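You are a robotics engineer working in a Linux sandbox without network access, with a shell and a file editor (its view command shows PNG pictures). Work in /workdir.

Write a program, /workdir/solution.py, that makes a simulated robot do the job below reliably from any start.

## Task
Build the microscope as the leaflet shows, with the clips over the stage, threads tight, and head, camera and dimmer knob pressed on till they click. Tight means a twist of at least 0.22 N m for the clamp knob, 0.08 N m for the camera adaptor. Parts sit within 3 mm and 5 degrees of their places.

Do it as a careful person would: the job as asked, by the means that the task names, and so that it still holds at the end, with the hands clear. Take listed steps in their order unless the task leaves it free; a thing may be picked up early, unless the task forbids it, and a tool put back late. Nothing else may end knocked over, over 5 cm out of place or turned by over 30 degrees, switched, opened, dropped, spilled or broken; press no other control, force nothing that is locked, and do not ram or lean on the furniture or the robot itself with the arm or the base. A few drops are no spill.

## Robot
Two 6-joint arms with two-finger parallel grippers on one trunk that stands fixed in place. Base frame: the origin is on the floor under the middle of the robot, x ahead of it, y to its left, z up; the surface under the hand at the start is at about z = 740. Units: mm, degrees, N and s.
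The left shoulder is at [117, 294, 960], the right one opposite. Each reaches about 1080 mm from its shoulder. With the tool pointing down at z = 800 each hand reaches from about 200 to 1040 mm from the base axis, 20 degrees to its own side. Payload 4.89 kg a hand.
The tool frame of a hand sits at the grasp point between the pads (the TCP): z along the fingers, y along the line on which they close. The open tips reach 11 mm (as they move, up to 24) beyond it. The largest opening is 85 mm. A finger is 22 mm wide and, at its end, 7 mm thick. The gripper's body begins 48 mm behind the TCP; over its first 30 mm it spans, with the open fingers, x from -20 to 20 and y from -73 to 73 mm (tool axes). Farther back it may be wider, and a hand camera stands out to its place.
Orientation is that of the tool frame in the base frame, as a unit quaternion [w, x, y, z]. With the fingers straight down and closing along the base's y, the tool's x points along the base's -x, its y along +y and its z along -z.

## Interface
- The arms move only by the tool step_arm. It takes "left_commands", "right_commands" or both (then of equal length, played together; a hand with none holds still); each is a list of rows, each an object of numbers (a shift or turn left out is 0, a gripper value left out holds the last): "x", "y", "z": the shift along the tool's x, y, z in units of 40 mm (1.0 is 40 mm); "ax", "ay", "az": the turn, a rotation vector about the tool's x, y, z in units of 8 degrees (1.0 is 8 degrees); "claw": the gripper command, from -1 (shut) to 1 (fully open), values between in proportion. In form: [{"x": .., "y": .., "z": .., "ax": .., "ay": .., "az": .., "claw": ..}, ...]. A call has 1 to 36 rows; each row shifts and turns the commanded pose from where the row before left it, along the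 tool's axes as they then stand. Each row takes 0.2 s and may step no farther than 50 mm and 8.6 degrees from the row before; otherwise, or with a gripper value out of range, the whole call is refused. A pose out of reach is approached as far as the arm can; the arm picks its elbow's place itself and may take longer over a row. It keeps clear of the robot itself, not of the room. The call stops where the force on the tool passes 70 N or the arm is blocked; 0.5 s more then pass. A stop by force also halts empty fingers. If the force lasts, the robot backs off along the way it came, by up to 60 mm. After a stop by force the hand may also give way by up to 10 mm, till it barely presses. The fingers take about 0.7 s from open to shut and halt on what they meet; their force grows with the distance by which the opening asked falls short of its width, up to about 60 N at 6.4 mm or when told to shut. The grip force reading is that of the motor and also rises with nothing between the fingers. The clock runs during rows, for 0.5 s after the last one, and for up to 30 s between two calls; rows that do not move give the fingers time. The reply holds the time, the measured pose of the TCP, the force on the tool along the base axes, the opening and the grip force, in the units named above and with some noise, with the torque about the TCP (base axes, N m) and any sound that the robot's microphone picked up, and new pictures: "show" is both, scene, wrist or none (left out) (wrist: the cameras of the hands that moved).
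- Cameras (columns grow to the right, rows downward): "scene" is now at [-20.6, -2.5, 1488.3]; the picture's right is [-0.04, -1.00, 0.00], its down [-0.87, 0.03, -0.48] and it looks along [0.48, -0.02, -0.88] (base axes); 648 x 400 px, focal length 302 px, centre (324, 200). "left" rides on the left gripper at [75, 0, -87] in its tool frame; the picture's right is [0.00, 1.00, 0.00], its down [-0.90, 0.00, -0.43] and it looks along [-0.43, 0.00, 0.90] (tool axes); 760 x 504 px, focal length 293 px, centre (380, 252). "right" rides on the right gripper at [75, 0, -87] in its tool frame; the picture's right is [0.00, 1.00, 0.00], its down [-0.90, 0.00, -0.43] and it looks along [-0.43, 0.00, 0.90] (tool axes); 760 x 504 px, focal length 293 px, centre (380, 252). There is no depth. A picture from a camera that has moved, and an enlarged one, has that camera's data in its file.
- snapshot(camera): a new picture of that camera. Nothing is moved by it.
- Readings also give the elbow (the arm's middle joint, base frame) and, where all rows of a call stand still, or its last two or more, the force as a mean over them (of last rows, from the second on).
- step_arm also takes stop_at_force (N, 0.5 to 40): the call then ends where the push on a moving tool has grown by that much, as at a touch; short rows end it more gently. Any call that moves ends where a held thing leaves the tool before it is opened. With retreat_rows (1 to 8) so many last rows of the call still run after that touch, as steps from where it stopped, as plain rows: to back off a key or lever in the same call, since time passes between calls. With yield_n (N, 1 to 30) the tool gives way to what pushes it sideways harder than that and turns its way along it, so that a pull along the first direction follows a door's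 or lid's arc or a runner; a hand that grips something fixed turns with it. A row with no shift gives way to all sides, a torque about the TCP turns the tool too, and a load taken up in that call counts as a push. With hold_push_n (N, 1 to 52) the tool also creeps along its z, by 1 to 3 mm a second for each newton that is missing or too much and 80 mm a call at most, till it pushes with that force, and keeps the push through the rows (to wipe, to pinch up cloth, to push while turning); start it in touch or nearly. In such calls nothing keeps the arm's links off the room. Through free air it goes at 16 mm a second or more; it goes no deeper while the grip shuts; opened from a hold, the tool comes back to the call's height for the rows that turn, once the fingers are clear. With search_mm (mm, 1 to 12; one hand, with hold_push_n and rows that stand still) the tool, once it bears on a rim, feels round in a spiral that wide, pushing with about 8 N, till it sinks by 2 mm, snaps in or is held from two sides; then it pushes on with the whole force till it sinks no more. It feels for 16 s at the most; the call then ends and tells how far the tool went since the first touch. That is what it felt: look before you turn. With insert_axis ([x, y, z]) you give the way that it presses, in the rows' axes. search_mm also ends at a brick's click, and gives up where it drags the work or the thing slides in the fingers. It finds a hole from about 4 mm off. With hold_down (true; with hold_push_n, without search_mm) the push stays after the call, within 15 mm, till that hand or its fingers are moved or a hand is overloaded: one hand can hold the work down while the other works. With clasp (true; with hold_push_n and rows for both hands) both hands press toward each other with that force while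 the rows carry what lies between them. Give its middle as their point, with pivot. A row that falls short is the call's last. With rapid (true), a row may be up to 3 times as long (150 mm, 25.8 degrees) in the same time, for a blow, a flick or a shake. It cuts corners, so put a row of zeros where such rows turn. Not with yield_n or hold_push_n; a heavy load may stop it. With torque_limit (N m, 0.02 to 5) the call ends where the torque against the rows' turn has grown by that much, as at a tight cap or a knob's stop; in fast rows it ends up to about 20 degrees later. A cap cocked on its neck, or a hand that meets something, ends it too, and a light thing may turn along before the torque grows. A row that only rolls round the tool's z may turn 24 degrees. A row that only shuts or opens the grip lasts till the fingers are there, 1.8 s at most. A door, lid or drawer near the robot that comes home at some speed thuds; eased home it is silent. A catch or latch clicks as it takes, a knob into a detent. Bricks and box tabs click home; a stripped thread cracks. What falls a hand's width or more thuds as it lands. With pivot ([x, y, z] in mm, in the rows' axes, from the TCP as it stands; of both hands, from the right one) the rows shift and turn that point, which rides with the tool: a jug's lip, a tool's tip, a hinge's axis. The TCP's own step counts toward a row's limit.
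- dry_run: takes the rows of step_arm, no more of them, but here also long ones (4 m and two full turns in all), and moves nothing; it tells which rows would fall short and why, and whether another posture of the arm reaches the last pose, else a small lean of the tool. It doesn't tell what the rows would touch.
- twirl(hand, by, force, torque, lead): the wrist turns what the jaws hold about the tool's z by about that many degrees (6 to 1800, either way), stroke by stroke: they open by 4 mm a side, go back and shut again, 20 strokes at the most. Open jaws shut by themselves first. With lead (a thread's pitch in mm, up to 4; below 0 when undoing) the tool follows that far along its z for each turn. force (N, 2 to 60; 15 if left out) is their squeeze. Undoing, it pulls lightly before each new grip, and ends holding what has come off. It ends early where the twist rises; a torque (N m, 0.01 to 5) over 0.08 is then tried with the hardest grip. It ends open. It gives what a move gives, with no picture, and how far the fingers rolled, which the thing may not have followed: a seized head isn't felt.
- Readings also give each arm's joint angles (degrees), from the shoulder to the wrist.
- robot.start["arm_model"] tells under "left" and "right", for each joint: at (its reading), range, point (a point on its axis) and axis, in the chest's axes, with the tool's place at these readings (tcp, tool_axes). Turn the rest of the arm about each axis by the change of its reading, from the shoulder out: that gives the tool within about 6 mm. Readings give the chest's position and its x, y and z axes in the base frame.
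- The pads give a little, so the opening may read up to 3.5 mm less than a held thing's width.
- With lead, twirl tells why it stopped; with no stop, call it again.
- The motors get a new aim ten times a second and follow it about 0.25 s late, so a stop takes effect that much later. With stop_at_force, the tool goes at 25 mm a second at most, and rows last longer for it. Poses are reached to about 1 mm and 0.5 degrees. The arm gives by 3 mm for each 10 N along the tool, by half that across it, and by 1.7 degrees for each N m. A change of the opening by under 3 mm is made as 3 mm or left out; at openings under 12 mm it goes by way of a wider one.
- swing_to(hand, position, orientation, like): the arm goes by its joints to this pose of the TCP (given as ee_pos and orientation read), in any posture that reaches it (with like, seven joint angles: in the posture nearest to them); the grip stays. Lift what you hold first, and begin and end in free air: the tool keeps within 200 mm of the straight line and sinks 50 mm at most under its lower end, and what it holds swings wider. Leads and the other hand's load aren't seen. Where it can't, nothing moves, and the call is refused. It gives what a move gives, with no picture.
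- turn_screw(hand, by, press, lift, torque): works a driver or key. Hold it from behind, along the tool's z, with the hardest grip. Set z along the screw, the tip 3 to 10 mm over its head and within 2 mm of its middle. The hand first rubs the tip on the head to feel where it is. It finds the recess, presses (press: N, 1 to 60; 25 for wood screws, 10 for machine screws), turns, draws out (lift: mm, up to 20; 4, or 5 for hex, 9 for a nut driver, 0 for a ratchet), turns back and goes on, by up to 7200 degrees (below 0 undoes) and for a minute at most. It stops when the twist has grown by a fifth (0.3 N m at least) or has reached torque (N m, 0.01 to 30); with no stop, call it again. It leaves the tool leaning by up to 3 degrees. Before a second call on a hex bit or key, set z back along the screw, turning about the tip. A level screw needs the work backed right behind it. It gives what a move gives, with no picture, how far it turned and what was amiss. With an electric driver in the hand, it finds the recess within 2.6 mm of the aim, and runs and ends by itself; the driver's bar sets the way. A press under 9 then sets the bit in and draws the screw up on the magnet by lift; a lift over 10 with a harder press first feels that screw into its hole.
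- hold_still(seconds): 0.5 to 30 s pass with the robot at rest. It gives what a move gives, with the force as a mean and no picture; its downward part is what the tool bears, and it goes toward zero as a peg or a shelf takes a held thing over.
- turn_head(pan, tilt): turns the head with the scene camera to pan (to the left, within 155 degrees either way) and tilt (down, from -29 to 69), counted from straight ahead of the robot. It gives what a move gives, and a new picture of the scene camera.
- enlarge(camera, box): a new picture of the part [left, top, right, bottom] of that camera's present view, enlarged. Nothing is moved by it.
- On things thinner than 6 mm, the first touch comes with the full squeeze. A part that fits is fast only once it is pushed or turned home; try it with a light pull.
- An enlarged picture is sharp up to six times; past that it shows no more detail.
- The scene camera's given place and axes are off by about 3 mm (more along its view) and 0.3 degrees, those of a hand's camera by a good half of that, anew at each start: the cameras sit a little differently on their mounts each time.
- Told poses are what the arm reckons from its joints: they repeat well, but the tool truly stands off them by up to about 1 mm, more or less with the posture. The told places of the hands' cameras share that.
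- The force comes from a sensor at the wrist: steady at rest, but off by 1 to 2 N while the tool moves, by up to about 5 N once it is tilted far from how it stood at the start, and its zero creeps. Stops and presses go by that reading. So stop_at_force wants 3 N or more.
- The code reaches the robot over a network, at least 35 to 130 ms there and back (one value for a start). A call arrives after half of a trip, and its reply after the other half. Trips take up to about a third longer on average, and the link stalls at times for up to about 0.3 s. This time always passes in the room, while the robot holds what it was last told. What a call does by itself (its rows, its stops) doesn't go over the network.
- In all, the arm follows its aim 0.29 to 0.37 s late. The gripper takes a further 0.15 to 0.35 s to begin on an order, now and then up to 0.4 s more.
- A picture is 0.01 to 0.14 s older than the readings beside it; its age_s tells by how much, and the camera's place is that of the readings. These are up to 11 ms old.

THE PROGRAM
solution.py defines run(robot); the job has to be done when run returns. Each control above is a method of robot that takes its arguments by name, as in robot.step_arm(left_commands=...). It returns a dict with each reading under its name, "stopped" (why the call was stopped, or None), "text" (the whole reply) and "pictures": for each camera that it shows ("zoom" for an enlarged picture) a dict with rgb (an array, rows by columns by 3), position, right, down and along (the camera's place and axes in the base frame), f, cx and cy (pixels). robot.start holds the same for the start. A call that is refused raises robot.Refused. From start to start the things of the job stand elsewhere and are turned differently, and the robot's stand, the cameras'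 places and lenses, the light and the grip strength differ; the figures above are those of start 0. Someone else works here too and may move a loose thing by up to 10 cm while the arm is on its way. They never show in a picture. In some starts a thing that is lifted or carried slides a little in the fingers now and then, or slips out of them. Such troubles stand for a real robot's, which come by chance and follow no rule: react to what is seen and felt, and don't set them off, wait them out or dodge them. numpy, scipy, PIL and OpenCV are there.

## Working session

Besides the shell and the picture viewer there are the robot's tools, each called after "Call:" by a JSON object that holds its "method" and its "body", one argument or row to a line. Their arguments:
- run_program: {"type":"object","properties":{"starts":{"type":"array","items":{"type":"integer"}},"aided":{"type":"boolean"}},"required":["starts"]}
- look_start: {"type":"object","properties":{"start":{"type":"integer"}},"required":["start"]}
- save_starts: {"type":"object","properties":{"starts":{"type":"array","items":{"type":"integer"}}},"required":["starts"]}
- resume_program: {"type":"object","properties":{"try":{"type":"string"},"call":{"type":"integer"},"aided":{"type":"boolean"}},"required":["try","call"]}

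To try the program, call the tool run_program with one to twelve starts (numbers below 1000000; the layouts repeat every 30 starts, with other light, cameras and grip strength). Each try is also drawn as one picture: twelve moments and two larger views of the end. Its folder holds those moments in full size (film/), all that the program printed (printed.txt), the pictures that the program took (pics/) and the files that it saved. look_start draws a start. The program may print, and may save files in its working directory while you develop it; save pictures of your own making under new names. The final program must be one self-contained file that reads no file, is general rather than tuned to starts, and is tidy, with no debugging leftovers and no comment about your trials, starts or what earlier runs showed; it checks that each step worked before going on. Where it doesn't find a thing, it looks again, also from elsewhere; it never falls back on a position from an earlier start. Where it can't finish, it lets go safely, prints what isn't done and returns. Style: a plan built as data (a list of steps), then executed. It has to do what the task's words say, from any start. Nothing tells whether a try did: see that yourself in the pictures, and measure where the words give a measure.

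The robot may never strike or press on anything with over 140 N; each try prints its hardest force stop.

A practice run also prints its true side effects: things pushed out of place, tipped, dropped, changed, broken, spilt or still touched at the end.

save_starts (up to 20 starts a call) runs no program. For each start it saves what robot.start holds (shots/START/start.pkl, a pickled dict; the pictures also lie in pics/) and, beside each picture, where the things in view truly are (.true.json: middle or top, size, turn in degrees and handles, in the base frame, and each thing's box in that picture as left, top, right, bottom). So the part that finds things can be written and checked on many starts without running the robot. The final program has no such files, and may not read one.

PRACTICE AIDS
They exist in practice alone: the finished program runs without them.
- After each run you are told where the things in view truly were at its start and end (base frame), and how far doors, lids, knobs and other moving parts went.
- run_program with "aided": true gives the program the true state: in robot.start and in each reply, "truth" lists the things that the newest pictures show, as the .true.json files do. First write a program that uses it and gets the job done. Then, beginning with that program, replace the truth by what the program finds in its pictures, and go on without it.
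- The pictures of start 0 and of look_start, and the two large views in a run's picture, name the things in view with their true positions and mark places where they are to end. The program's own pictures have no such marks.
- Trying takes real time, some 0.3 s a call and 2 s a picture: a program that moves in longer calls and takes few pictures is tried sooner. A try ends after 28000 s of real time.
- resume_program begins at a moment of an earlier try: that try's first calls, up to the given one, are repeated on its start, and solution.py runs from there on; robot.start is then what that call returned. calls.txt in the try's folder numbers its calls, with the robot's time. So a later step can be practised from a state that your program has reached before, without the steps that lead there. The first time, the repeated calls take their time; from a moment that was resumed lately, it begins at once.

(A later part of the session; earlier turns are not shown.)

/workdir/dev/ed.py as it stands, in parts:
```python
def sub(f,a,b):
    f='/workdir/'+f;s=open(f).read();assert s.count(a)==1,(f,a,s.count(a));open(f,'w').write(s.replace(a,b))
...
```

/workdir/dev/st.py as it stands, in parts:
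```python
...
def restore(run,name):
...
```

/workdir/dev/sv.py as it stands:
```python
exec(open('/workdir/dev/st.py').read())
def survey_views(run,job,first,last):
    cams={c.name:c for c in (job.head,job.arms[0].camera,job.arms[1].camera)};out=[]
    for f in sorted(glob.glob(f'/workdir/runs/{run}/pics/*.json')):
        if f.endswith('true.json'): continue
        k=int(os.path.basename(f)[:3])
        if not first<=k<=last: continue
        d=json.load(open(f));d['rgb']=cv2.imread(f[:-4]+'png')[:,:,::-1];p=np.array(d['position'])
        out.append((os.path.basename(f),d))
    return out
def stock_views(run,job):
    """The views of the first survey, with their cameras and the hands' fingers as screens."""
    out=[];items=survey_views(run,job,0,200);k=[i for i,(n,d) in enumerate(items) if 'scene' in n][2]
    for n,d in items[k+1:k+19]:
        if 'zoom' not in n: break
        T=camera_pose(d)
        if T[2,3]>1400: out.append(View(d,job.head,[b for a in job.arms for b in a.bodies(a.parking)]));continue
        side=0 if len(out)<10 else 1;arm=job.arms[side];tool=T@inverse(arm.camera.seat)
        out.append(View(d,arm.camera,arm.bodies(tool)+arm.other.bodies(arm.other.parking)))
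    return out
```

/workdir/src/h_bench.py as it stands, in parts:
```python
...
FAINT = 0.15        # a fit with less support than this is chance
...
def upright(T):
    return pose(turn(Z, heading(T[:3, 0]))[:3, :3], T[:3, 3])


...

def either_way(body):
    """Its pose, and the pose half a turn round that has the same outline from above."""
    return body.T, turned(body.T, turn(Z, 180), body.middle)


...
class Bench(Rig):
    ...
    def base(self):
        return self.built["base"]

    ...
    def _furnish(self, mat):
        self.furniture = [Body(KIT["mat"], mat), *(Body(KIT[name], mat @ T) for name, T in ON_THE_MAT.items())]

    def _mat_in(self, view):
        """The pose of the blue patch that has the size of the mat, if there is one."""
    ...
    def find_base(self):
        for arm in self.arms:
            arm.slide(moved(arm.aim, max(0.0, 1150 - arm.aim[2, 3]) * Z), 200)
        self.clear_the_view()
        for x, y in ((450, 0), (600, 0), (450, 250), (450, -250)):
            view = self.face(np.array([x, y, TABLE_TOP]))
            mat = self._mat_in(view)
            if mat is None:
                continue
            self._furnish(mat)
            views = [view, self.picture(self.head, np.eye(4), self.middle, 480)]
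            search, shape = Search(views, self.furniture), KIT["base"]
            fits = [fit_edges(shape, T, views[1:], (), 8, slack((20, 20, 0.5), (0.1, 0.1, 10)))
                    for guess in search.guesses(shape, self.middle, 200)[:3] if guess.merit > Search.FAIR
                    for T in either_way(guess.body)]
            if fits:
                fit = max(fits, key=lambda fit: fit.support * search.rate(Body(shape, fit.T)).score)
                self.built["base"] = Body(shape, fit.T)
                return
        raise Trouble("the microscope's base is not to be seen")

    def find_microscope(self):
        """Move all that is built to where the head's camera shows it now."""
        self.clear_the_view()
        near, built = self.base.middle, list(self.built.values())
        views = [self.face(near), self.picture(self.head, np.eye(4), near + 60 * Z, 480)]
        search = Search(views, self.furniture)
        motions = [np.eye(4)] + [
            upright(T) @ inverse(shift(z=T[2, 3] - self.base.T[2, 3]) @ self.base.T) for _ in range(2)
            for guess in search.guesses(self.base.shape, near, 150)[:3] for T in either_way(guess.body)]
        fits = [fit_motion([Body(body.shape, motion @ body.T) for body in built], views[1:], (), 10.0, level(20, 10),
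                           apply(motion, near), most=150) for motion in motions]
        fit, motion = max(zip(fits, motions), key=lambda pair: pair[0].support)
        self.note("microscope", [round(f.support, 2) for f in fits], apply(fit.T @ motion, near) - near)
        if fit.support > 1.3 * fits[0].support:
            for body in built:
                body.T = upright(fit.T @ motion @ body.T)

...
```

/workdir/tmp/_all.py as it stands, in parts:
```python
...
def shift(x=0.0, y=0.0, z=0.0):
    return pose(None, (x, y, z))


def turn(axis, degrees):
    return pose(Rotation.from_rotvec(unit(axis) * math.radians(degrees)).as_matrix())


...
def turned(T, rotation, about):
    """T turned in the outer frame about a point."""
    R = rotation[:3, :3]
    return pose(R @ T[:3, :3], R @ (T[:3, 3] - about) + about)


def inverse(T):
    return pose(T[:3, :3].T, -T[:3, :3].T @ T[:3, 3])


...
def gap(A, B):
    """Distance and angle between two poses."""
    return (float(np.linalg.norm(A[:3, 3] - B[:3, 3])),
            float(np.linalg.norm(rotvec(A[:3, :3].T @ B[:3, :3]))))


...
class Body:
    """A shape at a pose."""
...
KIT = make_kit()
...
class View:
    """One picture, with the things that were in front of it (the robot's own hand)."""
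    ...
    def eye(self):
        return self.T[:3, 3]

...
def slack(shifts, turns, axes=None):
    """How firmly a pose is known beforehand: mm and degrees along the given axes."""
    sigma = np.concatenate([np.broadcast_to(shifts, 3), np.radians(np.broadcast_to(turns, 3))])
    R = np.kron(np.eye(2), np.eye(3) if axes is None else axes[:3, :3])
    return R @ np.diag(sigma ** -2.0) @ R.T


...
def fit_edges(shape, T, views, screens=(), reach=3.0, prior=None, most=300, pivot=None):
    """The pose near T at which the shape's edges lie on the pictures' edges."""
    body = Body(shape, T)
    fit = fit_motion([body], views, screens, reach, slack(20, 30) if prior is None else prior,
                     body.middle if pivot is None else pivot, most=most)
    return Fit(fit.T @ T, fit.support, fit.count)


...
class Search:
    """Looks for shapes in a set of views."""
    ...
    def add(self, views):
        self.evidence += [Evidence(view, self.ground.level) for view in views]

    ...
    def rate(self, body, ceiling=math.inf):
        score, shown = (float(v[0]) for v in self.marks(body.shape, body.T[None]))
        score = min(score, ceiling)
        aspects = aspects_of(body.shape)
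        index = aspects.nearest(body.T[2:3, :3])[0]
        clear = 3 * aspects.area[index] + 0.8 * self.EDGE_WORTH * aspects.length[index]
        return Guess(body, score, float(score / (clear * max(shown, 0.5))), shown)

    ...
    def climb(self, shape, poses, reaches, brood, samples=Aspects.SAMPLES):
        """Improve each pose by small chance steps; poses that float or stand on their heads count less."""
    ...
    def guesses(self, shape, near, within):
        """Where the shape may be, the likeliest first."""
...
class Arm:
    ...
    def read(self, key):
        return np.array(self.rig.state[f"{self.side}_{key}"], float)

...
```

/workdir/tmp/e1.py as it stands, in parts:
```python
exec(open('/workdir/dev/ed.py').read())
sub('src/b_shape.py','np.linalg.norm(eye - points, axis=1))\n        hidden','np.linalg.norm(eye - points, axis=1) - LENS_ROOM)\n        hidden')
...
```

```bash
cd /workdir; cat src/f_find.py
```

```text
# ---------------------------------------------------------------------------
# Finding things: guessed poses are scored against colours and edges in many pictures
# ---------------------------------------------------------------------------

# The looks of the materials beside the mat's: material, share, then the mean and the spread of
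# log brightness, log red / green, log blue / green and log roughness.
LOOKS = np.array([
    (BLACK, 0.19, -1.16, 0.13, -0.07, 1.31, 0.29, 0.05, 0.04, 0.55),
    (BLACK, 0.12, -0.79, 0.08, -0.03, 2.42, 0.32, 0.06, 0.05, 0.38),
    (BLACK, 0.64, -0.75, 0.24, -0.16, 1.35, 0.29, 0.03, 0.03, 0.72),
    (BLACK, 0.05, -0.49, 0.30, -0.46, 2.81, 0.39, 0.04, 0.14, 0.29),
    (GREY, 0.13, -0.89, 0.13, -0.07, 1.90, 0.40, 0.05, 0.04, 0.58),
    (GREY, 0.50, -0.47, 0.23, -0.15, 0.49, 0.15, 0.02, 0.02, 0.26),
    (GREY, 0.37, -0.55, 0.22, -0.14, 1.79, 0.30, 0.03, 0.03, 0.60),
    (GLASS, 0.33, -1.11, 0.21, -0.11, 1.77, 0.50, 0.05, 0.07, 0.70),
    (GLASS, 0.67, -0.83, 0.14, -0.00, 0.74, 0.13, 0.06, 0.05, 0.39),
    (WHITE, 0.41, 0.16, 0.25, -0.22, 1.53, 0.33, 0.03, 0.03, 0.70),
    (WHITE, 0.07, -0.19, 0.19, -0.14, 1.77, 0.28, 0.04, 0.04, 0.77),
    (WHITE, 0.52, 0.44, 0.26, -0.22, 0.30, 0.11, 0.02, 0.02, 0.22),
    (STEEL, 0.11, -0.41, 0.01, -0.00, 1.33, 0.18, 0.03, 0.03, 0.47),
    (STEEL, 0.27, -0.05, 0.26, -0.20, 1.17, 0.14, 0.03, 0.03, 0.56),
    (STEEL, 0.07, -0.47, 0.06, -0.03, 2.20, 0.23, 0.04, 0.03, 0.45),
    (STEEL, 0.10, -0.20, 0.14, -0.09, 1.92, 0.16, 0.04, 0.03, 0.52),
    (STEEL, 0.10, -0.35, 0.20, -0.13, 2.05, 0.45, 0.03, 0.03, 0.61),
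    (STEEL, 0.34, 0.18, 0.25, -0.18, 2.12, 0.35, 0.03, 0.03, 0.54),
    (RED, 0.58, -0.34, 1.19, -0.22, 0.42, 0.16, 0.14, 0.03, 0.22),
    (RED, 0.42, -0.60, 1.08, -0.19, 1.67, 0.32, 0.24, 0.08, 0.51),
    (BLUE, 0.16, -0.57, -0.12, 0.23, 2.01, 0.27, 0.08, 0.08, 0.41),
    (BLUE, 0.58, -0.53, -0.30, 0.34, 1.68, 0.29, 0.06, 0.06, 0.57),
    (BLUE, 0.27, -0.97, -0.48, 0.49, 1.47, 0.18, 0.09, 0.06, 0.59),
    (BRASS, 0.56, -0.44, 0.51, -1.13, 0.80, 0.26, 0.03, 0.05, 0.54),
    (BRASS, 0.44, -0.50, 0.39, -0.79, 2.37, 0.40, 0.11, 0.25, 0.37),
    (YELLOW, 1.00, -0.02, 0.44, -1.14, 1.28, 0.14, 0.03, 0.19, 0.95),
    (ORANGE, 1.00, -0.22, 0.80, -0.82, 1.63, 0.17, 0.06, 0.17, 0.57),
    (MAT, 0.19, -0.17, 0.01, -0.01, 0.71, 0.15, 0.02, 0.02, 0.30),
    (MAT, 0.73, 0.04, -0.01, -0.00, 0.30, 0.11, 0.02, 0.02, 0.17),
    (MAT, 0.02, -0.48, 0.06, -0.04, 1.95, 0.45, 0.04, 0.03, 0.41),
    (MAT, 0.05, -0.42, 0.03, -0.02, 1.37, 0.27, 0.03, 0.03, 0.50),
    (MAT, 0.01, -0.04, 0.24, -0.21, 1.80, 0.27, 0.06, 0.07, 0.46),
    (TABLE, 0.83, 0.39, 0.28, -0.27, 0.20, 0.14, 0.02, 0.02, 0.15),
    (TABLE, 0.09, 0.12, 0.29, -0.27, 0.84, 0.20, 0.02, 0.02, 0.42),
    (TABLE, 0.04, -0.86, 0.27, -0.18, 0.57, 0.28, 0.03, 0.03, 0.29),
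    (TABLE, 0.04, -0.37, 0.28, -0.25, 2.15, 0.48, 0.04, 0.04, 0.71),
])

FAR = 1 << 24
EDGE_BINS = 8


def edge_bins(right, down):
    return np.round(np.arctan2(down, right) * (EDGE_BINS / math.pi)).astype(np.int32) % EDGE_BINS


def mat_coloured(tones):
    r, g, b = np.moveaxis(tones, -1, 0)
    return (b - r > 0.25) & (b - r < 0.9) & (g - r > 0.1) & (b - g < 0.4) & (b > 4)


class Evidence:
    """One view, at about a pixel a millimetre: what each pixel may be, and what is known to be there."""

    def __init__(self, view, level):
        self.view = view
        ray = view.T[:3, :3] @ unit([*(view.size / 2 - view.centre), view.f])
        depth = (view.eye[2] - level) / max(-ray[2], 0.3)
        self.zoom = float(np.clip(1.2 * depth / view.f, 0.2, 1.0))
        rgb = cv2.resize(view.rgb, None, fx=self.zoom, fy=self.zoom, interpolation=cv2.INTER_AREA)
        self.height, self.width = rgb.shape[:2]
        self.covers = {}
        self.assume([])
        tones = cv2.GaussianBlur(np.log(rgb.astype(np.float32) + 12), (0, 0), 0.6)
        self.mat = mat_coloured(tones) & (self.known >= FAR)
        self._read_colours(tones, self._read_edges(tones))

    def _read_edges(self, tones):
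        """Score each pixel for edges in each direction, and give how rough the picture is there."""
        dx, dy = (cv2.Sobel(tones, cv2.CV_32F, *order, scale=1 / 8) for order in ((1, 0), (0, 1)))
        xx, xy, yy = (cv2.GaussianBlur((a * b).mean(2), (0, 0), 0.6) for a, b in ((dx, dx), (dx, dy), (dy, dy)))
        slope = np.sqrt(xx + yy)
        grain = 0.012 + 1.5 * float(np.percentile(slope, 30))
        ridge = np.clip(5 * slope / (cv2.dilate(slope, np.ones((3, 3))) + 1e-6) - 3.2, 0, 1)
        self.edges = np.zeros((self.height, self.width, EDGE_BINS), np.int8)
        for k in range(EDGE_BINS):
            twice = 2 * math.pi * k / EDGE_BINS
            across = np.maximum((yy - xx) * math.cos(twice) - 2 * xy * math.sin(twice) - 0.65 * (xx + yy), 0)
            strength = cv2.GaussianBlur(ridge * across / (across + 0.5 * grain ** 2), (0, 0), 1.1)
            self.edges[..., k] = 20 * (np.minimum(2.2 * strength, 1.3) - 0.35 - cv2.blur(strength, (15, 15)))
        return np.log(1 + slope / grain)

    def _read_colours(self, tones, roughness):
        camera = self.view.camera
        if self.mat.mean() > 0.1 or camera.tint is None:
            camera.tint = np.median(tones[self.mat if self.mat.any() else ~self.mat], axis=0)
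        r, g, b = np.moveaxis(tones - camera.tint, -1, 0)
        features = (r + g + b) / 3, r - g, b - g, roughness
        likelihood = np.full((OTHER + 1, self.height, self.width), 0.004, np.float32)
        for material, share, *look in LOOKS:
            mean, width = np.array(look, np.float32).reshape(2, 4)
            near = 1 / (1 + sum(((f - m) / w) ** 2 for f, m, w in zip(features, mean, width)) / 8)
            likelihood[int(material)] += float(share / (30 * width.prod())) * (near * near * near) ** 2
        likelihood[STEEL] += 0.02 + 0.1 * likelihood[[BLACK, GREY]].sum(0)      # it mirrors what is round it
        self.colours = (10 * np.log(likelihood)).astype(np.int8).reshape(OTHER + 1, -1)
        self.clutter = self.colours.max(0) - 30

    def pixels(self, points):
        pixels, depth = self.view.project(points)
        return (pixels + 0.5) * self.zoom, depth

    def cells(self, pixels):
        """Flat indices of pixels, and which lie in the picture."""
        u, v = pixels[..., 0], pixels[..., 1]
        inside = (u >= 0) & (u < self.width) & (v >= 0) & (v < self.height)
        return np.where(inside, v.astype(np.int32) * self.width + u.astype(np.int32), 0), inside

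    def _silhouette(self, body):
        covered = np.zeros((self.height, self.width), np.uint8)
        for _, hull in body.shape.hulls:
            corners = apply(inverse(self.view.T) @ body.T, hull)
            ahead, behind = corners[corners[:, 2] >= LENS_ROOM], corners[corners[:, 2] < LENS_ROOM]
            if len(ahead):
                cuts = ahead[:, None] + (behind - ahead[:, None]) * (
                    (LENS_ROOM - ahead[:, None, 2:]) / (behind[:, 2:] - ahead[:, None, 2:]))
                pixels = self.pixels(apply(self.view.T, np.concatenate([ahead, cuts.reshape(-1, 3)])))[0]
                cv2.fillConvexPoly(covered, cv2.convexHull(pixels.clip(-3e4, 3e4).astype(np.int32)), 1)
        return covered

    def _cover(self, body):
        """The cells that a thing covers, its depth and material there, and the cells on its edges."""
        shape, material = body.shape, int(body.shape.materials[0])
        none = np.zeros(0, np.int32)
        if material == OTHER:
            return np.flatnonzero(cv2.dilate(self._silhouette(body), np.ones((7, 7)))).astype(np.int32), OTHER, none, 0
        if shape.spacing > 3:
            cells, values = np.flatnonzero(self._silhouette(body)), FAR + material
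        else:
            pixels, depth = self.pixels(apply(body.T, shape.points))
            cells, inside = self.cells(pixels)
            if not inside.any():
                return none, 0, none, 0
            layer = np.full(self.height * self.width, FAR, np.float32)
            np.minimum.at(layer, cells[inside], (16 * depth.round() + shape.materials)[inside])
            width = int(1.2 * shape.spacing * self.zoom * self.view.f / depth.mean()) // 2 * 2 + 3
            layer = cv2.erode(layer.reshape(self.height, -1), np.ones((width, width))).ravel()
            cells = np.flatnonzero(layer < FAR)
            values = layer[cells].astype(np.int32)
        chosen = shape.outline(apply(inverse(body.T), self.view.eye), int(10 * shape.radius), RNG)
        ends = [self.pixels(apply(body.T, shape.edges[chosen] + side * shape.ways[chosen]))[0] for side in (-0.7, 0.7)]
        lines, bins = np.stack(ends, 1).clip(-3e4, 3e4).astype(np.int32), edge_bins(*(ends[1] - ends[0]).T)
        used = np.zeros(self.height * self.width, np.uint8)
        for k in set(bins):
            alike = sum(1 << (int(k) + more) % EDGE_BINS for more in (-1, 0, 1))
            used |= cv2.polylines(np.zeros((self.height, self.width), np.uint8), lines[bins == k], False, alike,
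                                  4 if shape.spacing < 3 else 6).ravel()
        return cells.astype(np.int32), values, np.flatnonzero(used).astype(np.int32), used[used > 0]

    def assume(self, bodies):
        """Take these things as known: they account for the colours and edges where they are."""
        self.known = np.full(self.height * self.width, FAR + OTHER, np.int32).reshape(self.height, -1)
        self.used = np.zeros(self.known.size, np.uint8)
        known = self.known.ravel()
        for body in [*self.view.screens, *bodies]:
            key = (body.shape, body.T.tobytes())
            if key not in self.covers:
                self.covers[key] = self._cover(body)
            cells, values, edges, directions = self.covers[key]
            known[cells] = np.minimum(known[cells], values)
            self.used[edges] |= directions

    def odds(self, cells, materials):
        """How much better the materials suit these pixels than what is known to be there."""
        behind = self.known.ravel()[cells] & 15
        rival = np.maximum(self.colours[behind, cells], self.clutter[cells]).astype(np.int16)
        odds = self.colours[materials, cells] - rival
        return np.maximum(odds, -30) * np.where(behind == OTHER, np.float32(0), np.float32(0.1))

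    def rays(self, cells):
        pixels = np.column_stack([cells % self.width, cells // self.width]) / self.zoom
        return np.column_stack([(pixels - self.view.centre) / self.view.f, np.ones(len(cells))]) @ self.view.T[:3, :3].T

    def oddness(self, points):
        """How little the pixels at these points look like what is known there, and which are in sight."""
        pixels, depth = self.pixels(points)
        cells, shown = self.cells(pixels)
        shown &= (self.known.ravel()[cells] >> 4) > depth - 6
        odds = np.max([self.odds(cells, material) for material in range(MAT)], 0)
        return np.maximum(odds, 0) * shown, shown

    def judge(self, aspects, poses, samples):
        """For each pose: how much of the shape shows, and how well its colours and its edges agree."""
        view, marks = self.view, np.zeros((len(poses), 3), np.float32)
        middles = poses[:, :3, :3] @ aspects.shape.middle + poses[:, :3, 3]
        pixels, depth = view.project(middles)
        near = np.flatnonzero(view.inside(pixels, -0.5 * aspects.shape.radius * view.f / depth[:, None]) & (depth > 20))
        if not len(near):
            return marks
        toward = unit(view.eye - middles[near])
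        index = aspects.nearest((toward[:, None] @ poses[near, :3, :3])[:, 0])
        lens = np.array([[view.f, 0, view.centre[0] + 0.5], [0, view.f, view.centre[1] + 0.5], [0, 0, 1 / self.zoom]])
        P = (self.zoom * lens @ inverse(view.T)[:3] @ poses[near]).astype(np.float32)
        seen = P[:, :, :3] @ aspects.points[index, :, :, :samples].reshape(len(near), 3, -1) + P[:, :, 3:]
        u, v, depth = seen.reshape(len(near), 3, 3, samples).transpose(1, 2, 0, 3)
        depth = np.maximum(depth, 1)
        u, v = u / depth, v / depth
        cells, shown = self.cells(np.stack([u[:2], v[:2]], -1))
        shown &= (self.known.ravel()[cells] >> 4) > depth[:2] - 6
        bins = edge_bins(u[2] - u[1], v[2] - v[1])
        edges = self.edges.reshape(-1, EDGE_BINS)[cells[1], bins]
        edges = np.where((self.used[cells[1]] >> bins) & 1, np.minimum(edges, 0), edges)
        marks[near, 0] = shown[0].mean(1)
        marks[near, 1] = (self.odds(cells[0], aspects.materials[index, :samples]) * shown[0]).mean(1) * aspects.area[index]
        marks[near, 2] = (edges * shown[1]).mean(1) / 20 * aspects.length[index]
        return marks


class Aspects:
    """Samples of the surface and the edges of a shape that show from each of many directions."""
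    COUNT, SAMPLES = 160, 80
    _heights = np.linspace(-1, 1, COUNT)
    DIRECTIONS = np.column_stack([np.sqrt(1 - _heights ** 2) * np.cos(2.39996 * np.arange(COUNT)),
                                  np.sqrt(1 - _heights ** 2) * np.sin(2.39996 * np.arange(COUNT)), _heights])

    def __init__(self, shape):
        self.shape = shape
        self.points = np.zeros((self.COUNT, 3, 3, self.SAMPLES), np.float32)    # xyz of surface, edge, a step along it
        self.materials = np.zeros((self.COUNT, self.SAMPLES), np.int8)
        self.area, self.length = np.zeros((2, self.COUNT))

    def nearest(self, directions):
        index = np.argmax(directions @ self.DIRECTIONS.T, axis=1)
        for k in np.unique(index[self.area[index] == 0]):
            self._sample(k)
        return index

    def _sample(self, k):
        shape, toward = self.shape, self.DIRECTIONS[k]
        eye = shape.middle + (300 + 2 * shape.radius) * toward
        areas = shape.areas * np.maximum(shape.normals @ toward, 0)
        chosen = spread(areas, 2 * self.SAMPLES, RNG)
        seen = ~shape.hides(shape.points[chosen] + 0.3 * shape.normals[chosen], eye)
        faces = RNG.permutation(chosen[seen][spread(np.ones(seen.sum()), self.SAMPLES, RNG)])
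        edges = RNG.permutation(np.resize(shape.outline(eye, self.SAMPLES, RNG), self.SAMPLES))
        self.points[k] = np.stack([shape.points[faces], shape.edges[edges],
                                   shape.edges[edges] + unit(shape.ways[edges])]).transpose(2, 0, 1)
        self.materials[k] = shape.materials[faces]
        self.area[k] = areas.sum() * seen.mean()
        self.length[k] = 2 * shape.radius + 4 * math.sqrt(self.area[k])


aspects_of = cache(Aspects)


def without(items, others):
    items = list(items)
    for other in others:
        items.remove(other)
    return items


class Ground:
    """The heights of the tops that things can lie on."""
    CELLS, CELL = 900, 2.0

    def __init__(self, bodies):
        tops = [body for body in bodies if body.shape.materials[0] != OTHER]
        self.level = min(body.bounds[1][2] for body in tops)
        self.heights = np.full((self.CELLS, self.CELLS), self.level, np.float32)
        for body in tops:
            for _, hull in body.shape.hulls:
                corners = apply(body.T, hull)
                if corners[:, 2].max() < self.level + 40:
                    covered = cv2.fillConvexPoly(np.zeros(self.heights.shape, np.uint8),
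                                                 cv2.convexHull(np.stack(self._cells(corners)[::-1], 1)), 1)
                    covered = cv2.erode(covered, np.ones((3, 3))) > 0
                    self.heights[covered] = np.maximum(self.heights[covered], corners[:, 2].max())

    def _cells(self, points):
        return tuple((points[..., k] / self.CELL + self.CELLS / 2).astype(np.int32).clip(0, self.CELLS - 1)
                     for k in (0, 1))

    def under(self, points):
        return self.heights[self._cells(points)]

    def float_of(self, shape, poses):
        """How high above the ground the shape is at each pose."""
        points = apply(poses.astype(np.float32), shape.feet)
        return (points[..., 2] - self.under(points)).min(1)


@dataclass(eq=False)
class Guess:
    body: Body
    score: float
    merit: float        # the score for each view that shows it, against what a clear one gives
    views: float

    def clashes(self, body):
        """Whether it takes the body's room, or may be no more than one of the body's dark holes."""
        return self.body.overlaps(body) or self.merit < Search.SURE and body.encloses(self.body.middle)


class Search:
    """Looks for shapes in a set of views."""
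    EDGE_WORTH = 22.0       # square millimetres of colour that a millimetre of edge is worth
    BELIED, POOR, FAIR, SURE = -0.2, 0.05, 0.2, 0.5      # merits

    def __init__(self, views, furniture):
        self.ground, self.evidence = Ground(furniture), []
        self.add(views)
        self.assume(furniture)

    def add(self, views):
        self.evidence += [Evidence(view, self.ground.level) for view in views]

    def assume(self, bodies):
        self.known = bodies
        for evidence in self.evidence:
            evidence.assume(bodies)

    def marks(self, shape, poses, samples=Aspects.SAMPLES):
        shown, colour, edges = sum(evidence.judge(aspects_of(shape), poses, samples) for evidence in self.evidence).T
        return colour + self.EDGE_WORTH * edges, shown

    def rate(self, body, ceiling=math.inf):
        score, shown = (float(v[0]) for v in self.marks(body.shape, body.T[None]))
        score = min(score, ceiling)
        aspects = aspects_of(body.shape)
        index = aspects.nearest(body.T[2:3, :3])[0]
        clear = 3 * aspects.area[index] + 0.8 * self.EDGE_WORTH * aspects.length[index]
        return Guess(body, score, float(score / (clear * max(shown, 0.5))), shown)

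    def spots(self, middle, within, count):
        """Places near the ground where something lies that isn't accounted for, the plainest first."""
        steps = np.arange(-within, within, 3.0)
        points = np.stack([*np.meshgrid(middle[0] + steps, middle[1] + steps), np.zeros((len(steps),) * 2)], -1)
        points[..., 2] = self.ground.under(points) + 6
        odd, shown = sum(np.array(evidence.oddness(points), np.float32) for evidence in self.evidence)
        odd = np.maximum(odd / (shown + 1.5) - 0.5, 0)
        odd = ndimage.gaussian_filter(0.2 * odd + ndimage.grey_opening(odd, 3), 2.0)      # thin lines count little
        peaks = (odd == ndimage.maximum_filter(odd, 9)) & (odd > 0.02)
        in_holes = np.any([body.encloses(points[peaks]) for body in self.known], 0)
        return points[peaks][np.argsort(-odd[peaks] * np.where(in_holes, 0.1, 1))[:count]]

    def _seeds(self, materials, near, within):
        """For each material, an eye and a ray through a pixel that has its looks and isn't accounted for."""
        points = near + RNG.uniform(-within, within, (int(np.clip(10 * within ** 2, 0, 30000)), 3)) * (1, 1, 0)
        points[:, 2] = self.ground.under(points) + RNG.uniform(0, 30, len(points))
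        sights = [evidence.cells(evidence.pixels(points)[0]) for evidence in self.evidence]
        eyes, rays = np.zeros((2, len(materials), 3))
        for material in set(materials):
            weights = [np.maximum(evidence.odds(cells, material) - 0.5, 0) ** 2 * inside + 1e-6 * inside + 1e-12
                       for evidence, (cells, inside) in zip(self.evidence, sights)]
            these = RNG.permutation(np.flatnonzero(materials == material))
            views, picks = np.divmod(spread(np.concatenate(weights), len(these), RNG), len(points))
            for k in set(views):
                eyes[these[views == k]] = self.evidence[k].view.eye
                rays[these[views == k]] = self.evidence[k].rays(sights[k][0][picks[views == k]])
        return eyes, rays

    def _proposals(self, shape, count, near, within):
        """Poses at rest that put a piece of the shape on a pixel of that piece's colour."""
        poses = RNG.choice(shape.rests, count)
        poses[RNG.random(count) < (0.4 if shape.tips else 1)] = np.eye(4)
        spins = Rotation.from_rotvec(RNG.uniform(0, 2 * math.pi, (count, 1)) * Z)
        tilts = Rotation.from_rotvec(RNG.normal(0, 0.4, (count, 3)) * (RNG.random((count, 1)) < 0.4 * shape.tips))
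        poses[:, :3, :3] = (tilts * spins).as_matrix() @ poses[:, :3, :3]
        aspects = aspects_of(shape)
        index, sample = aspects.nearest(poses[:, 2, :3]), RNG.integers(aspects.SAMPLES, size=count)
        offsets = (poses[:, :3, :3] @ aspects.points[index, :, 0, sample, None])[..., 0]
        eyes, rays = self._seeds(aspects.materials[index, sample], near, within)
        poses[:, 2, 3] = self.ground.level + 8 - (poses[:, 2, :3] @ shape.feet.T).min(1)
        for _ in range(2):
            along = (poses[:, 2, 3] + offsets[:, 2] - eyes[:, 2]) / np.minimum(rays[:, 2], -0.05)
            poses[:, :3, 3] = eyes + rays * along[:, None] - offsets
            poses[:, 2, 3] -= self.ground.float_of(shape, poses)
        return poses

    def _vary(self, shape, poses, reach):
        """Poses near these: shifted, spun, rolled or tipped, and again about on the ground."""
        count = len(poses)
        size = reach * RNG.choice([0.3, 0.6, 1.2], (count, 1))
        tip, spin, roll, settle = (RNG.random((count, 4)) < (0.3 * shape.tips, 0.6, 0.2, 0.6)).T
        turns = RNG.normal(size=(count, 3)) * np.column_stack([tip, tip, spin])
        turns += RNG.normal(size=(count, 1)) * poses[:, :3, 2] * roll[:, None]
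        R = Rotation.from_rotvec(1.5 * turns * size / shape.radius).as_matrix()
        middles = poses[:, :3, :3] @ shape.middle + poses[:, :3, 3]
        varied = poses.copy()
        varied[:, :3, :3] = R @ poses[:, :3, :3]
        varied[:, :3, 3] = middles + 0.7 * size * RNG.normal(size=(count, 3)) - varied[:, :3, :3] @ shape.middle
        afloat = self.ground.float_of(shape, varied)
        varied[:, 2, 3] -= np.where(settle, afloat, np.minimum(afloat + 6, 0))
        return varied

    def _distinct(self, shape, poses, scores, count):
        """The best poses, few at any one place."""
        middles = poses[:, :3, :3] @ shape.middle + poses[:, :3, 3]
        scores, chosen = scores.astype(float), []
        for _ in range(count):
            best = int(np.argmax(scores))
            chosen.append(best)
            near = np.linalg.norm(middles - middles[best], axis=1) < 0.6 * shape.radius
            alike = near & (poses[:, :3, 2] @ poses[best, :3, 2] > 0.8) & (
                (shape.symmetry != 360) | (poses[:, :3, 0] @ poses[best, :3, 0] > 0.7))
            scores[near] -= 0.12 * np.abs(scores[near])
            scores[alike] = -1e12
        return poses[chosen]

    def climb(self, shape, poses, reaches, brood, samples=Aspects.SAMPLES):
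        """Improve each pose by small chance steps; poses that float or stand on their heads count less."""
        for reach in reaches:
            broods = self._vary(shape, np.repeat(poses, brood, 0), reach).reshape(len(poses), brood, 4, 4)
            broods[:, 0] = poses
            flat = broods.reshape(-1, 4, 4)
            scores = self.marks(shape, flat, samples)[0]
            doubt = 0.015 * np.maximum(self.ground.float_of(shape, flat) - 1, 0) + 0.04 * (1 - flat[:, 2, 2]) ** 2
            scores = (scores - doubt * np.abs(scores)).reshape(len(poses), brood)
            poses = broods[np.arange(len(poses)), scores.argmax(1)]
        return poses, scores.max(1)

    def guesses(self, shape, near, within):
        """Where the shape may be, the likeliest first."""
        wide = within > 60
        poses = self._proposals(shape, 3000 if wide else 2000, near, within)
        scores = self.marks(shape, poses, 16)[0]
        stride = 0.2 * shape.radius + 2
        for count, reaches, brood, samples in ((48 if wide else 30, np.geomspace(stride, 0.5 * stride, 4), 12, 24),
                                               (14 if wide else 10, np.geomspace(0.7 * stride, 2, 6), 16, 48),
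                                               (5 if wide else 4, np.geomspace(3, 0.8, 8), 20, 80)):
            poses, scores = self.climb(shape, self._distinct(shape, poses, scores, count), reaches, brood, samples)
        return [self.rate(Body(shape, poses[k]), scores[k]) for k in np.argsort(-scores)]

    def polish(self, body):
        """The best pose near the body's own, its quarter turns and its nearest level rest."""
        shape = body.shape
        rests = np.concatenate([np.eye(4)[None], shape.rests])
        rest = rests[np.argmax(rests[:, 2, :3] @ body.T[2, :3])]
        starts = [body.T, turned(body.T, align(body.T[:3, :3] @ rest[2, :3], Z), body.middle)]
        if shape.symmetry == 360:
            starts += [body.T @ turn(Z, spin) for spin in (90, 180, 270)]
        poses, scores = self.climb(shape, np.array(starts * 2), np.geomspace(5, 2, 5), 16, 48)
        poses, scores = self.climb(shape, poses[np.argsort(-scores)[:3]], np.geomspace(3, 0.7, 9), 24)
        guess = self.rate(Body(shape, poses[scores.argmax()]), scores.max())
        if guess.merit < self.SURE:
            fit = fit_edges(shape, guess.body.T, [evidence.view for evidence in self.evidence], reach=3.5, most=80)
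            guess = max(guess, self.rate(Body(shape, fit.T)), key=lambda guess: guess.score)
        return guess

    def _settle(self, pool, wanted, known):
        """Take guesses from the pool, best first, each against what the earlier ones leave."""
        taken, wanted = [], list(wanted)
        while True:
            pool = [guess for guess in pool if guess.body.shape in wanted and guess.merit > self.POOR
                    and guess.views > 0.25 * min(len(self.evidence), 5)]
            if not pool:
                return taken
            best = max(pool, key=lambda guess: guess.score * min(guess.merit, 0.9))
            taken.append(self.polish(best.body))
            wanted.remove(best.body.shape)
            self.assume(known + [guess.body for guess in taken])
            pool = [guess if not guess.body.near(best.body, 30) else self.rate(guess.body, guess.score)
                    for guess in pool if guess is not best and not guess.clashes(best.body)]

    def find(self, shapes, known, middle, within):
        """Guesses for as many of the shapes as show among the known things."""
        sure, doubtful = [], []
        for attempt in range(6):
            wanted = without(shapes, [guess.body.shape for guess in sure])
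            bodies = known + [guess.body for guess in sure]
            self.assume(bodies)
            places = [(middle, within)] if attempt in (0, 3) or len(wanted) > 6 and attempt < 3 else [
                (spot, 25) for spot in self.spots(middle, within, len(wanted) + attempt)]
            pool = [self.rate(guess.body, guess.score) for guess in doubtful] + [
                guess for shape in dict.fromkeys(wanted) for place in places for guess in self.guesses(shape, *place)]
            taken = self._settle([guess for guess in pool if not any(map(guess.clashes, bodies))], wanted, bodies)
            missing = without(wanted, [guess.body.shape for guess in taken if guess.merit > self.SURE])
            largest = max([shape.areas.sum() for shape in missing], default=0)
            firm = [guess for guess in taken if guess.merit > self.SURE and 2.2 * guess.body.shape.areas.sum() > largest]
            sure, doubtful = sure + firm, without(taken, firm)
            if len(taken) == len(wanted) and (not doubtful or attempt >= 1 and len(wanted) <= 6 and min(g.merit for g in taken) > self.FAIR):
                break
        return sure + doubtful
```

```bash
cd /workdir; export OMP_NUM_THREADS=1; cat dev/ed.py; cat > /tmp/e.py <<'E'
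exec(open('/workdir/dev/ed.py').read())
f='/workdir/src/h_bench.py'
sub(f,'''def either_way(body):
    """Its pose, and the pose half a turn round that has the same outline from above."""
    return body.T, turned(body.T, turn(Z, 180), body.middle)
''','''def base_poses(search, near, within):
    """The likeliest poses of the microscope's base, which has the same outline half a turn round."""
    shape = KIT["base"]
    bodies = [guess.body for _ in range(2) for guess in search.guesses(shape, near, within)[:3]]
    poses = np.array([turned(body.T, turn(Z, yaw), body.middle) for body in bodies for yaw in (0, 180)])
    poses, scores = search.climb(shape, poses, np.geomspace(18, 1.5, 18), 20, 48)
    return poses[np.argsort(-scores)[:6]]
''')
sub(f,'''            fits = [fit_edges(shape, T, views[1:], (), 8, slack((20, 20, 0.5), (0.1, 0.1, 10)))
                    for guess in search.guesses(shape, self.middle, 200)[:3] if guess.merit > Search.FAIR
                    for T in either_way(guess.body)]
            if fits:
                fit = max(fits, key=lambda fit: fit.support * search.rate(Body(shape, fit.T)).score)
                self.built["base"] = Body(shape, fit.T)
                return
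''','''            fits = [fit_edges(shape, T, views[1:], (), 8, slack((20, 20, 0.5), (0.1, 0.1, 10)))
                    for T in base_poses(search, self.middle, 200)]
            fit = max(fits, key=lambda fit: fit.support * search.rate(Body(shape, fit.T)).score)
            if fit.support > FAINT and search.rate(Body(shape, fit.T)).merit > Search.FAIR:
                self.built["base"] = Body(shape, fit.T)
                return
''')
sub(f,'''        motions = [np.eye(4)] + [
            upright(T) @ inverse(shift(z=T[2, 3] - self.base.T[2, 3]) @ self.base.T) for _ in range(2)
            for guess in search.guesses(self.base.shape, near, 150)[:3] for T in either_way(guess.body)]
''','''        motions = [np.eye(4)] + [upright(T) @ inverse(shift(z=T[2, 3] - self.base.T[2, 3]) @ self.base.T)
                                 for T in base_poses(search, near, 150)]
''')
E
python /tmp/e.py; cat > dev/t2.py <<'E'
exec(open('/workdir/dev/sv.py').read())
seen=set()
for d in sorted(glob.glob('/workdir/runs/01[3-6]_start*'))[::-1]:
    run=os.path.basename(d);k=int(run.split('start')[1])
    if k in seen or not os.path.exists(d+'/s00.pkl'): continue
    job=restore(run,'s00');true=job.base.T.copy()
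    items=[x for x in survey_views(run,job,1,12)][:2]
    if len(items)<2 or 'scene' not in items[0][0] or 'zoom' not in items[1][0]: continue
    seen.add(k)
    job.head.mount=np.eye(4);job.head.tint=None
    scr=[b for a in job.arms for b in a.bodies(a.parking)]
    views=[View(x[1],job.head,scr) for x in items]
    mat=job._mat_in(views[0]);job._furnish(mat);out=[];t0=time.time()
    for rep in range(4):
        search, shape = Search(views, job.furniture), KIT["base"]
        fits = [fit_edges(shape, T, views[1:], (), 8, slack((20, 20, 0.5), (0.1, 0.1, 10))) for T in base_poses(search,job.middle,200)]
        fit = max(fits, key=lambda fit: fit.support * search.rate(Body(shape, fit.T)).score)
        out.append((round(fit.support,2),*np.round(gap(fit.T,true)).astype(int).tolist(),sum(gap(f.T,true)[0]<9 and gap(f.T,true)[1]<2 for f in fits)))
    print(run,out,round((time.time()-t0)/4,1),flush=True)
E
python dev/t2.py | sed 's/np.int64//g'
```

```text
def sub(f,a,b):
    f='/workdir/'+f;s=open(f).read();assert s.count(a)==1,(f,a,s.count(a));open(f,'w').write(s.replace(a,b))
def cut(f,a,z,b):
    """replace from the start of a up to the start of z"""
    f='/workdir/'+f;s=open(f).read();assert s.count(a)==1,(f,a,s.count(a));i=s.index(a);k=s.index(z,i+1) if z else len(s);open(f,'w').write(s[:i]+b+s[k:])Traceback (most recent call last):
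  File "/tmp/e.py", line 3, in <module>
    sub(f,'''def either_way(body):
    ~~~^^^^^^^^^^^^^^^^^^^^^^^^^^^
        """Its pose, and the pose half a turn round that has the same outline from above."""
        ^^^^^^^^^^^^^^^^^^^^^^^^^^^^^^^^^^^^^^^^^^^^^^^^^^^^^^^^^^^^^^^^^^^^^^^^^^^^^^^^^^^^
    ...<7 lines>...
        return poses[np.argsort(-scores)[:6]]
        ^^^^^^^^^^^^^^^^^^^^^^^^^^^^^^^^^^^^^
    ''')
    ^^^^
  File "<string>", line 2, in sub
FileNotFoundError: [Errno 2] No such file or directory: '/workdir//workdir/src/h_bench.py'
Traceback (most recent call last):
  File "/workdir/dev/t2.py", line 16, in <module>
    fits = [fit_edges(shape, T, views[1:], (), 8, slack((20, 20, 0.5), (0.1, 0.1, 10))) for T in base_poses(search,job.middle,200)]
                                                                                                 ^^^^^^^^^^
NameError: name 'base_poses' is not defined
```

```bash
cd /workdir; export OMP_NUM_THREADS=1; sed -i "s#f='/workdir/src/h_bench.py'#f='src/h_bench.py'#" /tmp/e.py; python /tmp/e.py; timeout 560 python dev/t2.py | sed 's/np.int64//g'
```

```text
016_start9 [(0.63, 4, 0, 4), (0.64, 5, 0, 4), (0.64, 6, 0, 3), (0.63, 4, 0, 2)] 1.1
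016_start8 [(0.59, 4, 0, 3), (0.59, 4, 0, 3), (0.59, 4, 0, 4), (0.59, 4, 0, 3)] 0.9
016_start7 [(0.62, 4, 0, 3), (0.62, 4, 0, 2), (0.6, 4, 0, 1), (0.61, 4, 0, 2)] 0.8
016_start12 [(0.63, 5, 0, 3), (0.62, 5, 0, 3), (0.62, 3, 0, 3), (0.63, 3, 0, 3)] 0.8
016_start11 [(0.63, 6, 0, 2), (0.63, 6, 0, 3), (0.63, 5, 0, 4), (0.62, 6, 0, 3)] 0.8
016_start10 [(0.6, 4, 0, 3), (0.62, 5, 0, 4), (0.62, 4, 0, 4), (0.61, 4, 0, 4)] 0.8
015_start6 [(0.61, 2, 0, 2), (0.6, 3, 0, 3), (0.61, 3, 0, 2), (0.61, 3, 0, 2)] 0.8
015_start5 [(0.62, 4, 0, 3), (0.6, 4, 0, 4), (0.6, 4, 0, 2), (0.61, 4, 0, 4)] 0.8
015_start4 [(0.61, 3, 0, 4), (0.63, 3, 0, 4), (0.63, 3, 0, 4), (0.61, 3, 0, 3)] 0.8
015_start2 [(0.65, 4, 0, 3), (0.65, 4, 0, 2), (0.65, 4, 0, 2), (0.66, 4, 0, 2)] 0.8
015_start1 [(0.65, 5, 0, 4), (0.64, 6, 0, 3), (0.65, 5, 0, 4), (0.64, 7, 0, 3)] 0.8
013_start3 [(0.62, 2, 0, 4), (0.61, 3, 0, 4), (0.61, 3, 0, 4), (0.62, 3, 0, 3)] 0.8
013_start19 [(0.61, 3, 0, 3), (0.61, 3, 0, 3), (0.6, 3, 0, 3), (0.6, 3, 0, 3)] 0.8
013_start13 [(0.61, 2, 0, 4), (0.61, 2, 0, 4), (0.61, 2, 0, 4), (0.62, 3, 0, 5)] 0.8
013_start0 [(0.65, 5, 0, 4), (0.65, 4, 0, 4), (0.63, 5, 0, 4), (0.65, 5, 0, 4)] 0.8
```

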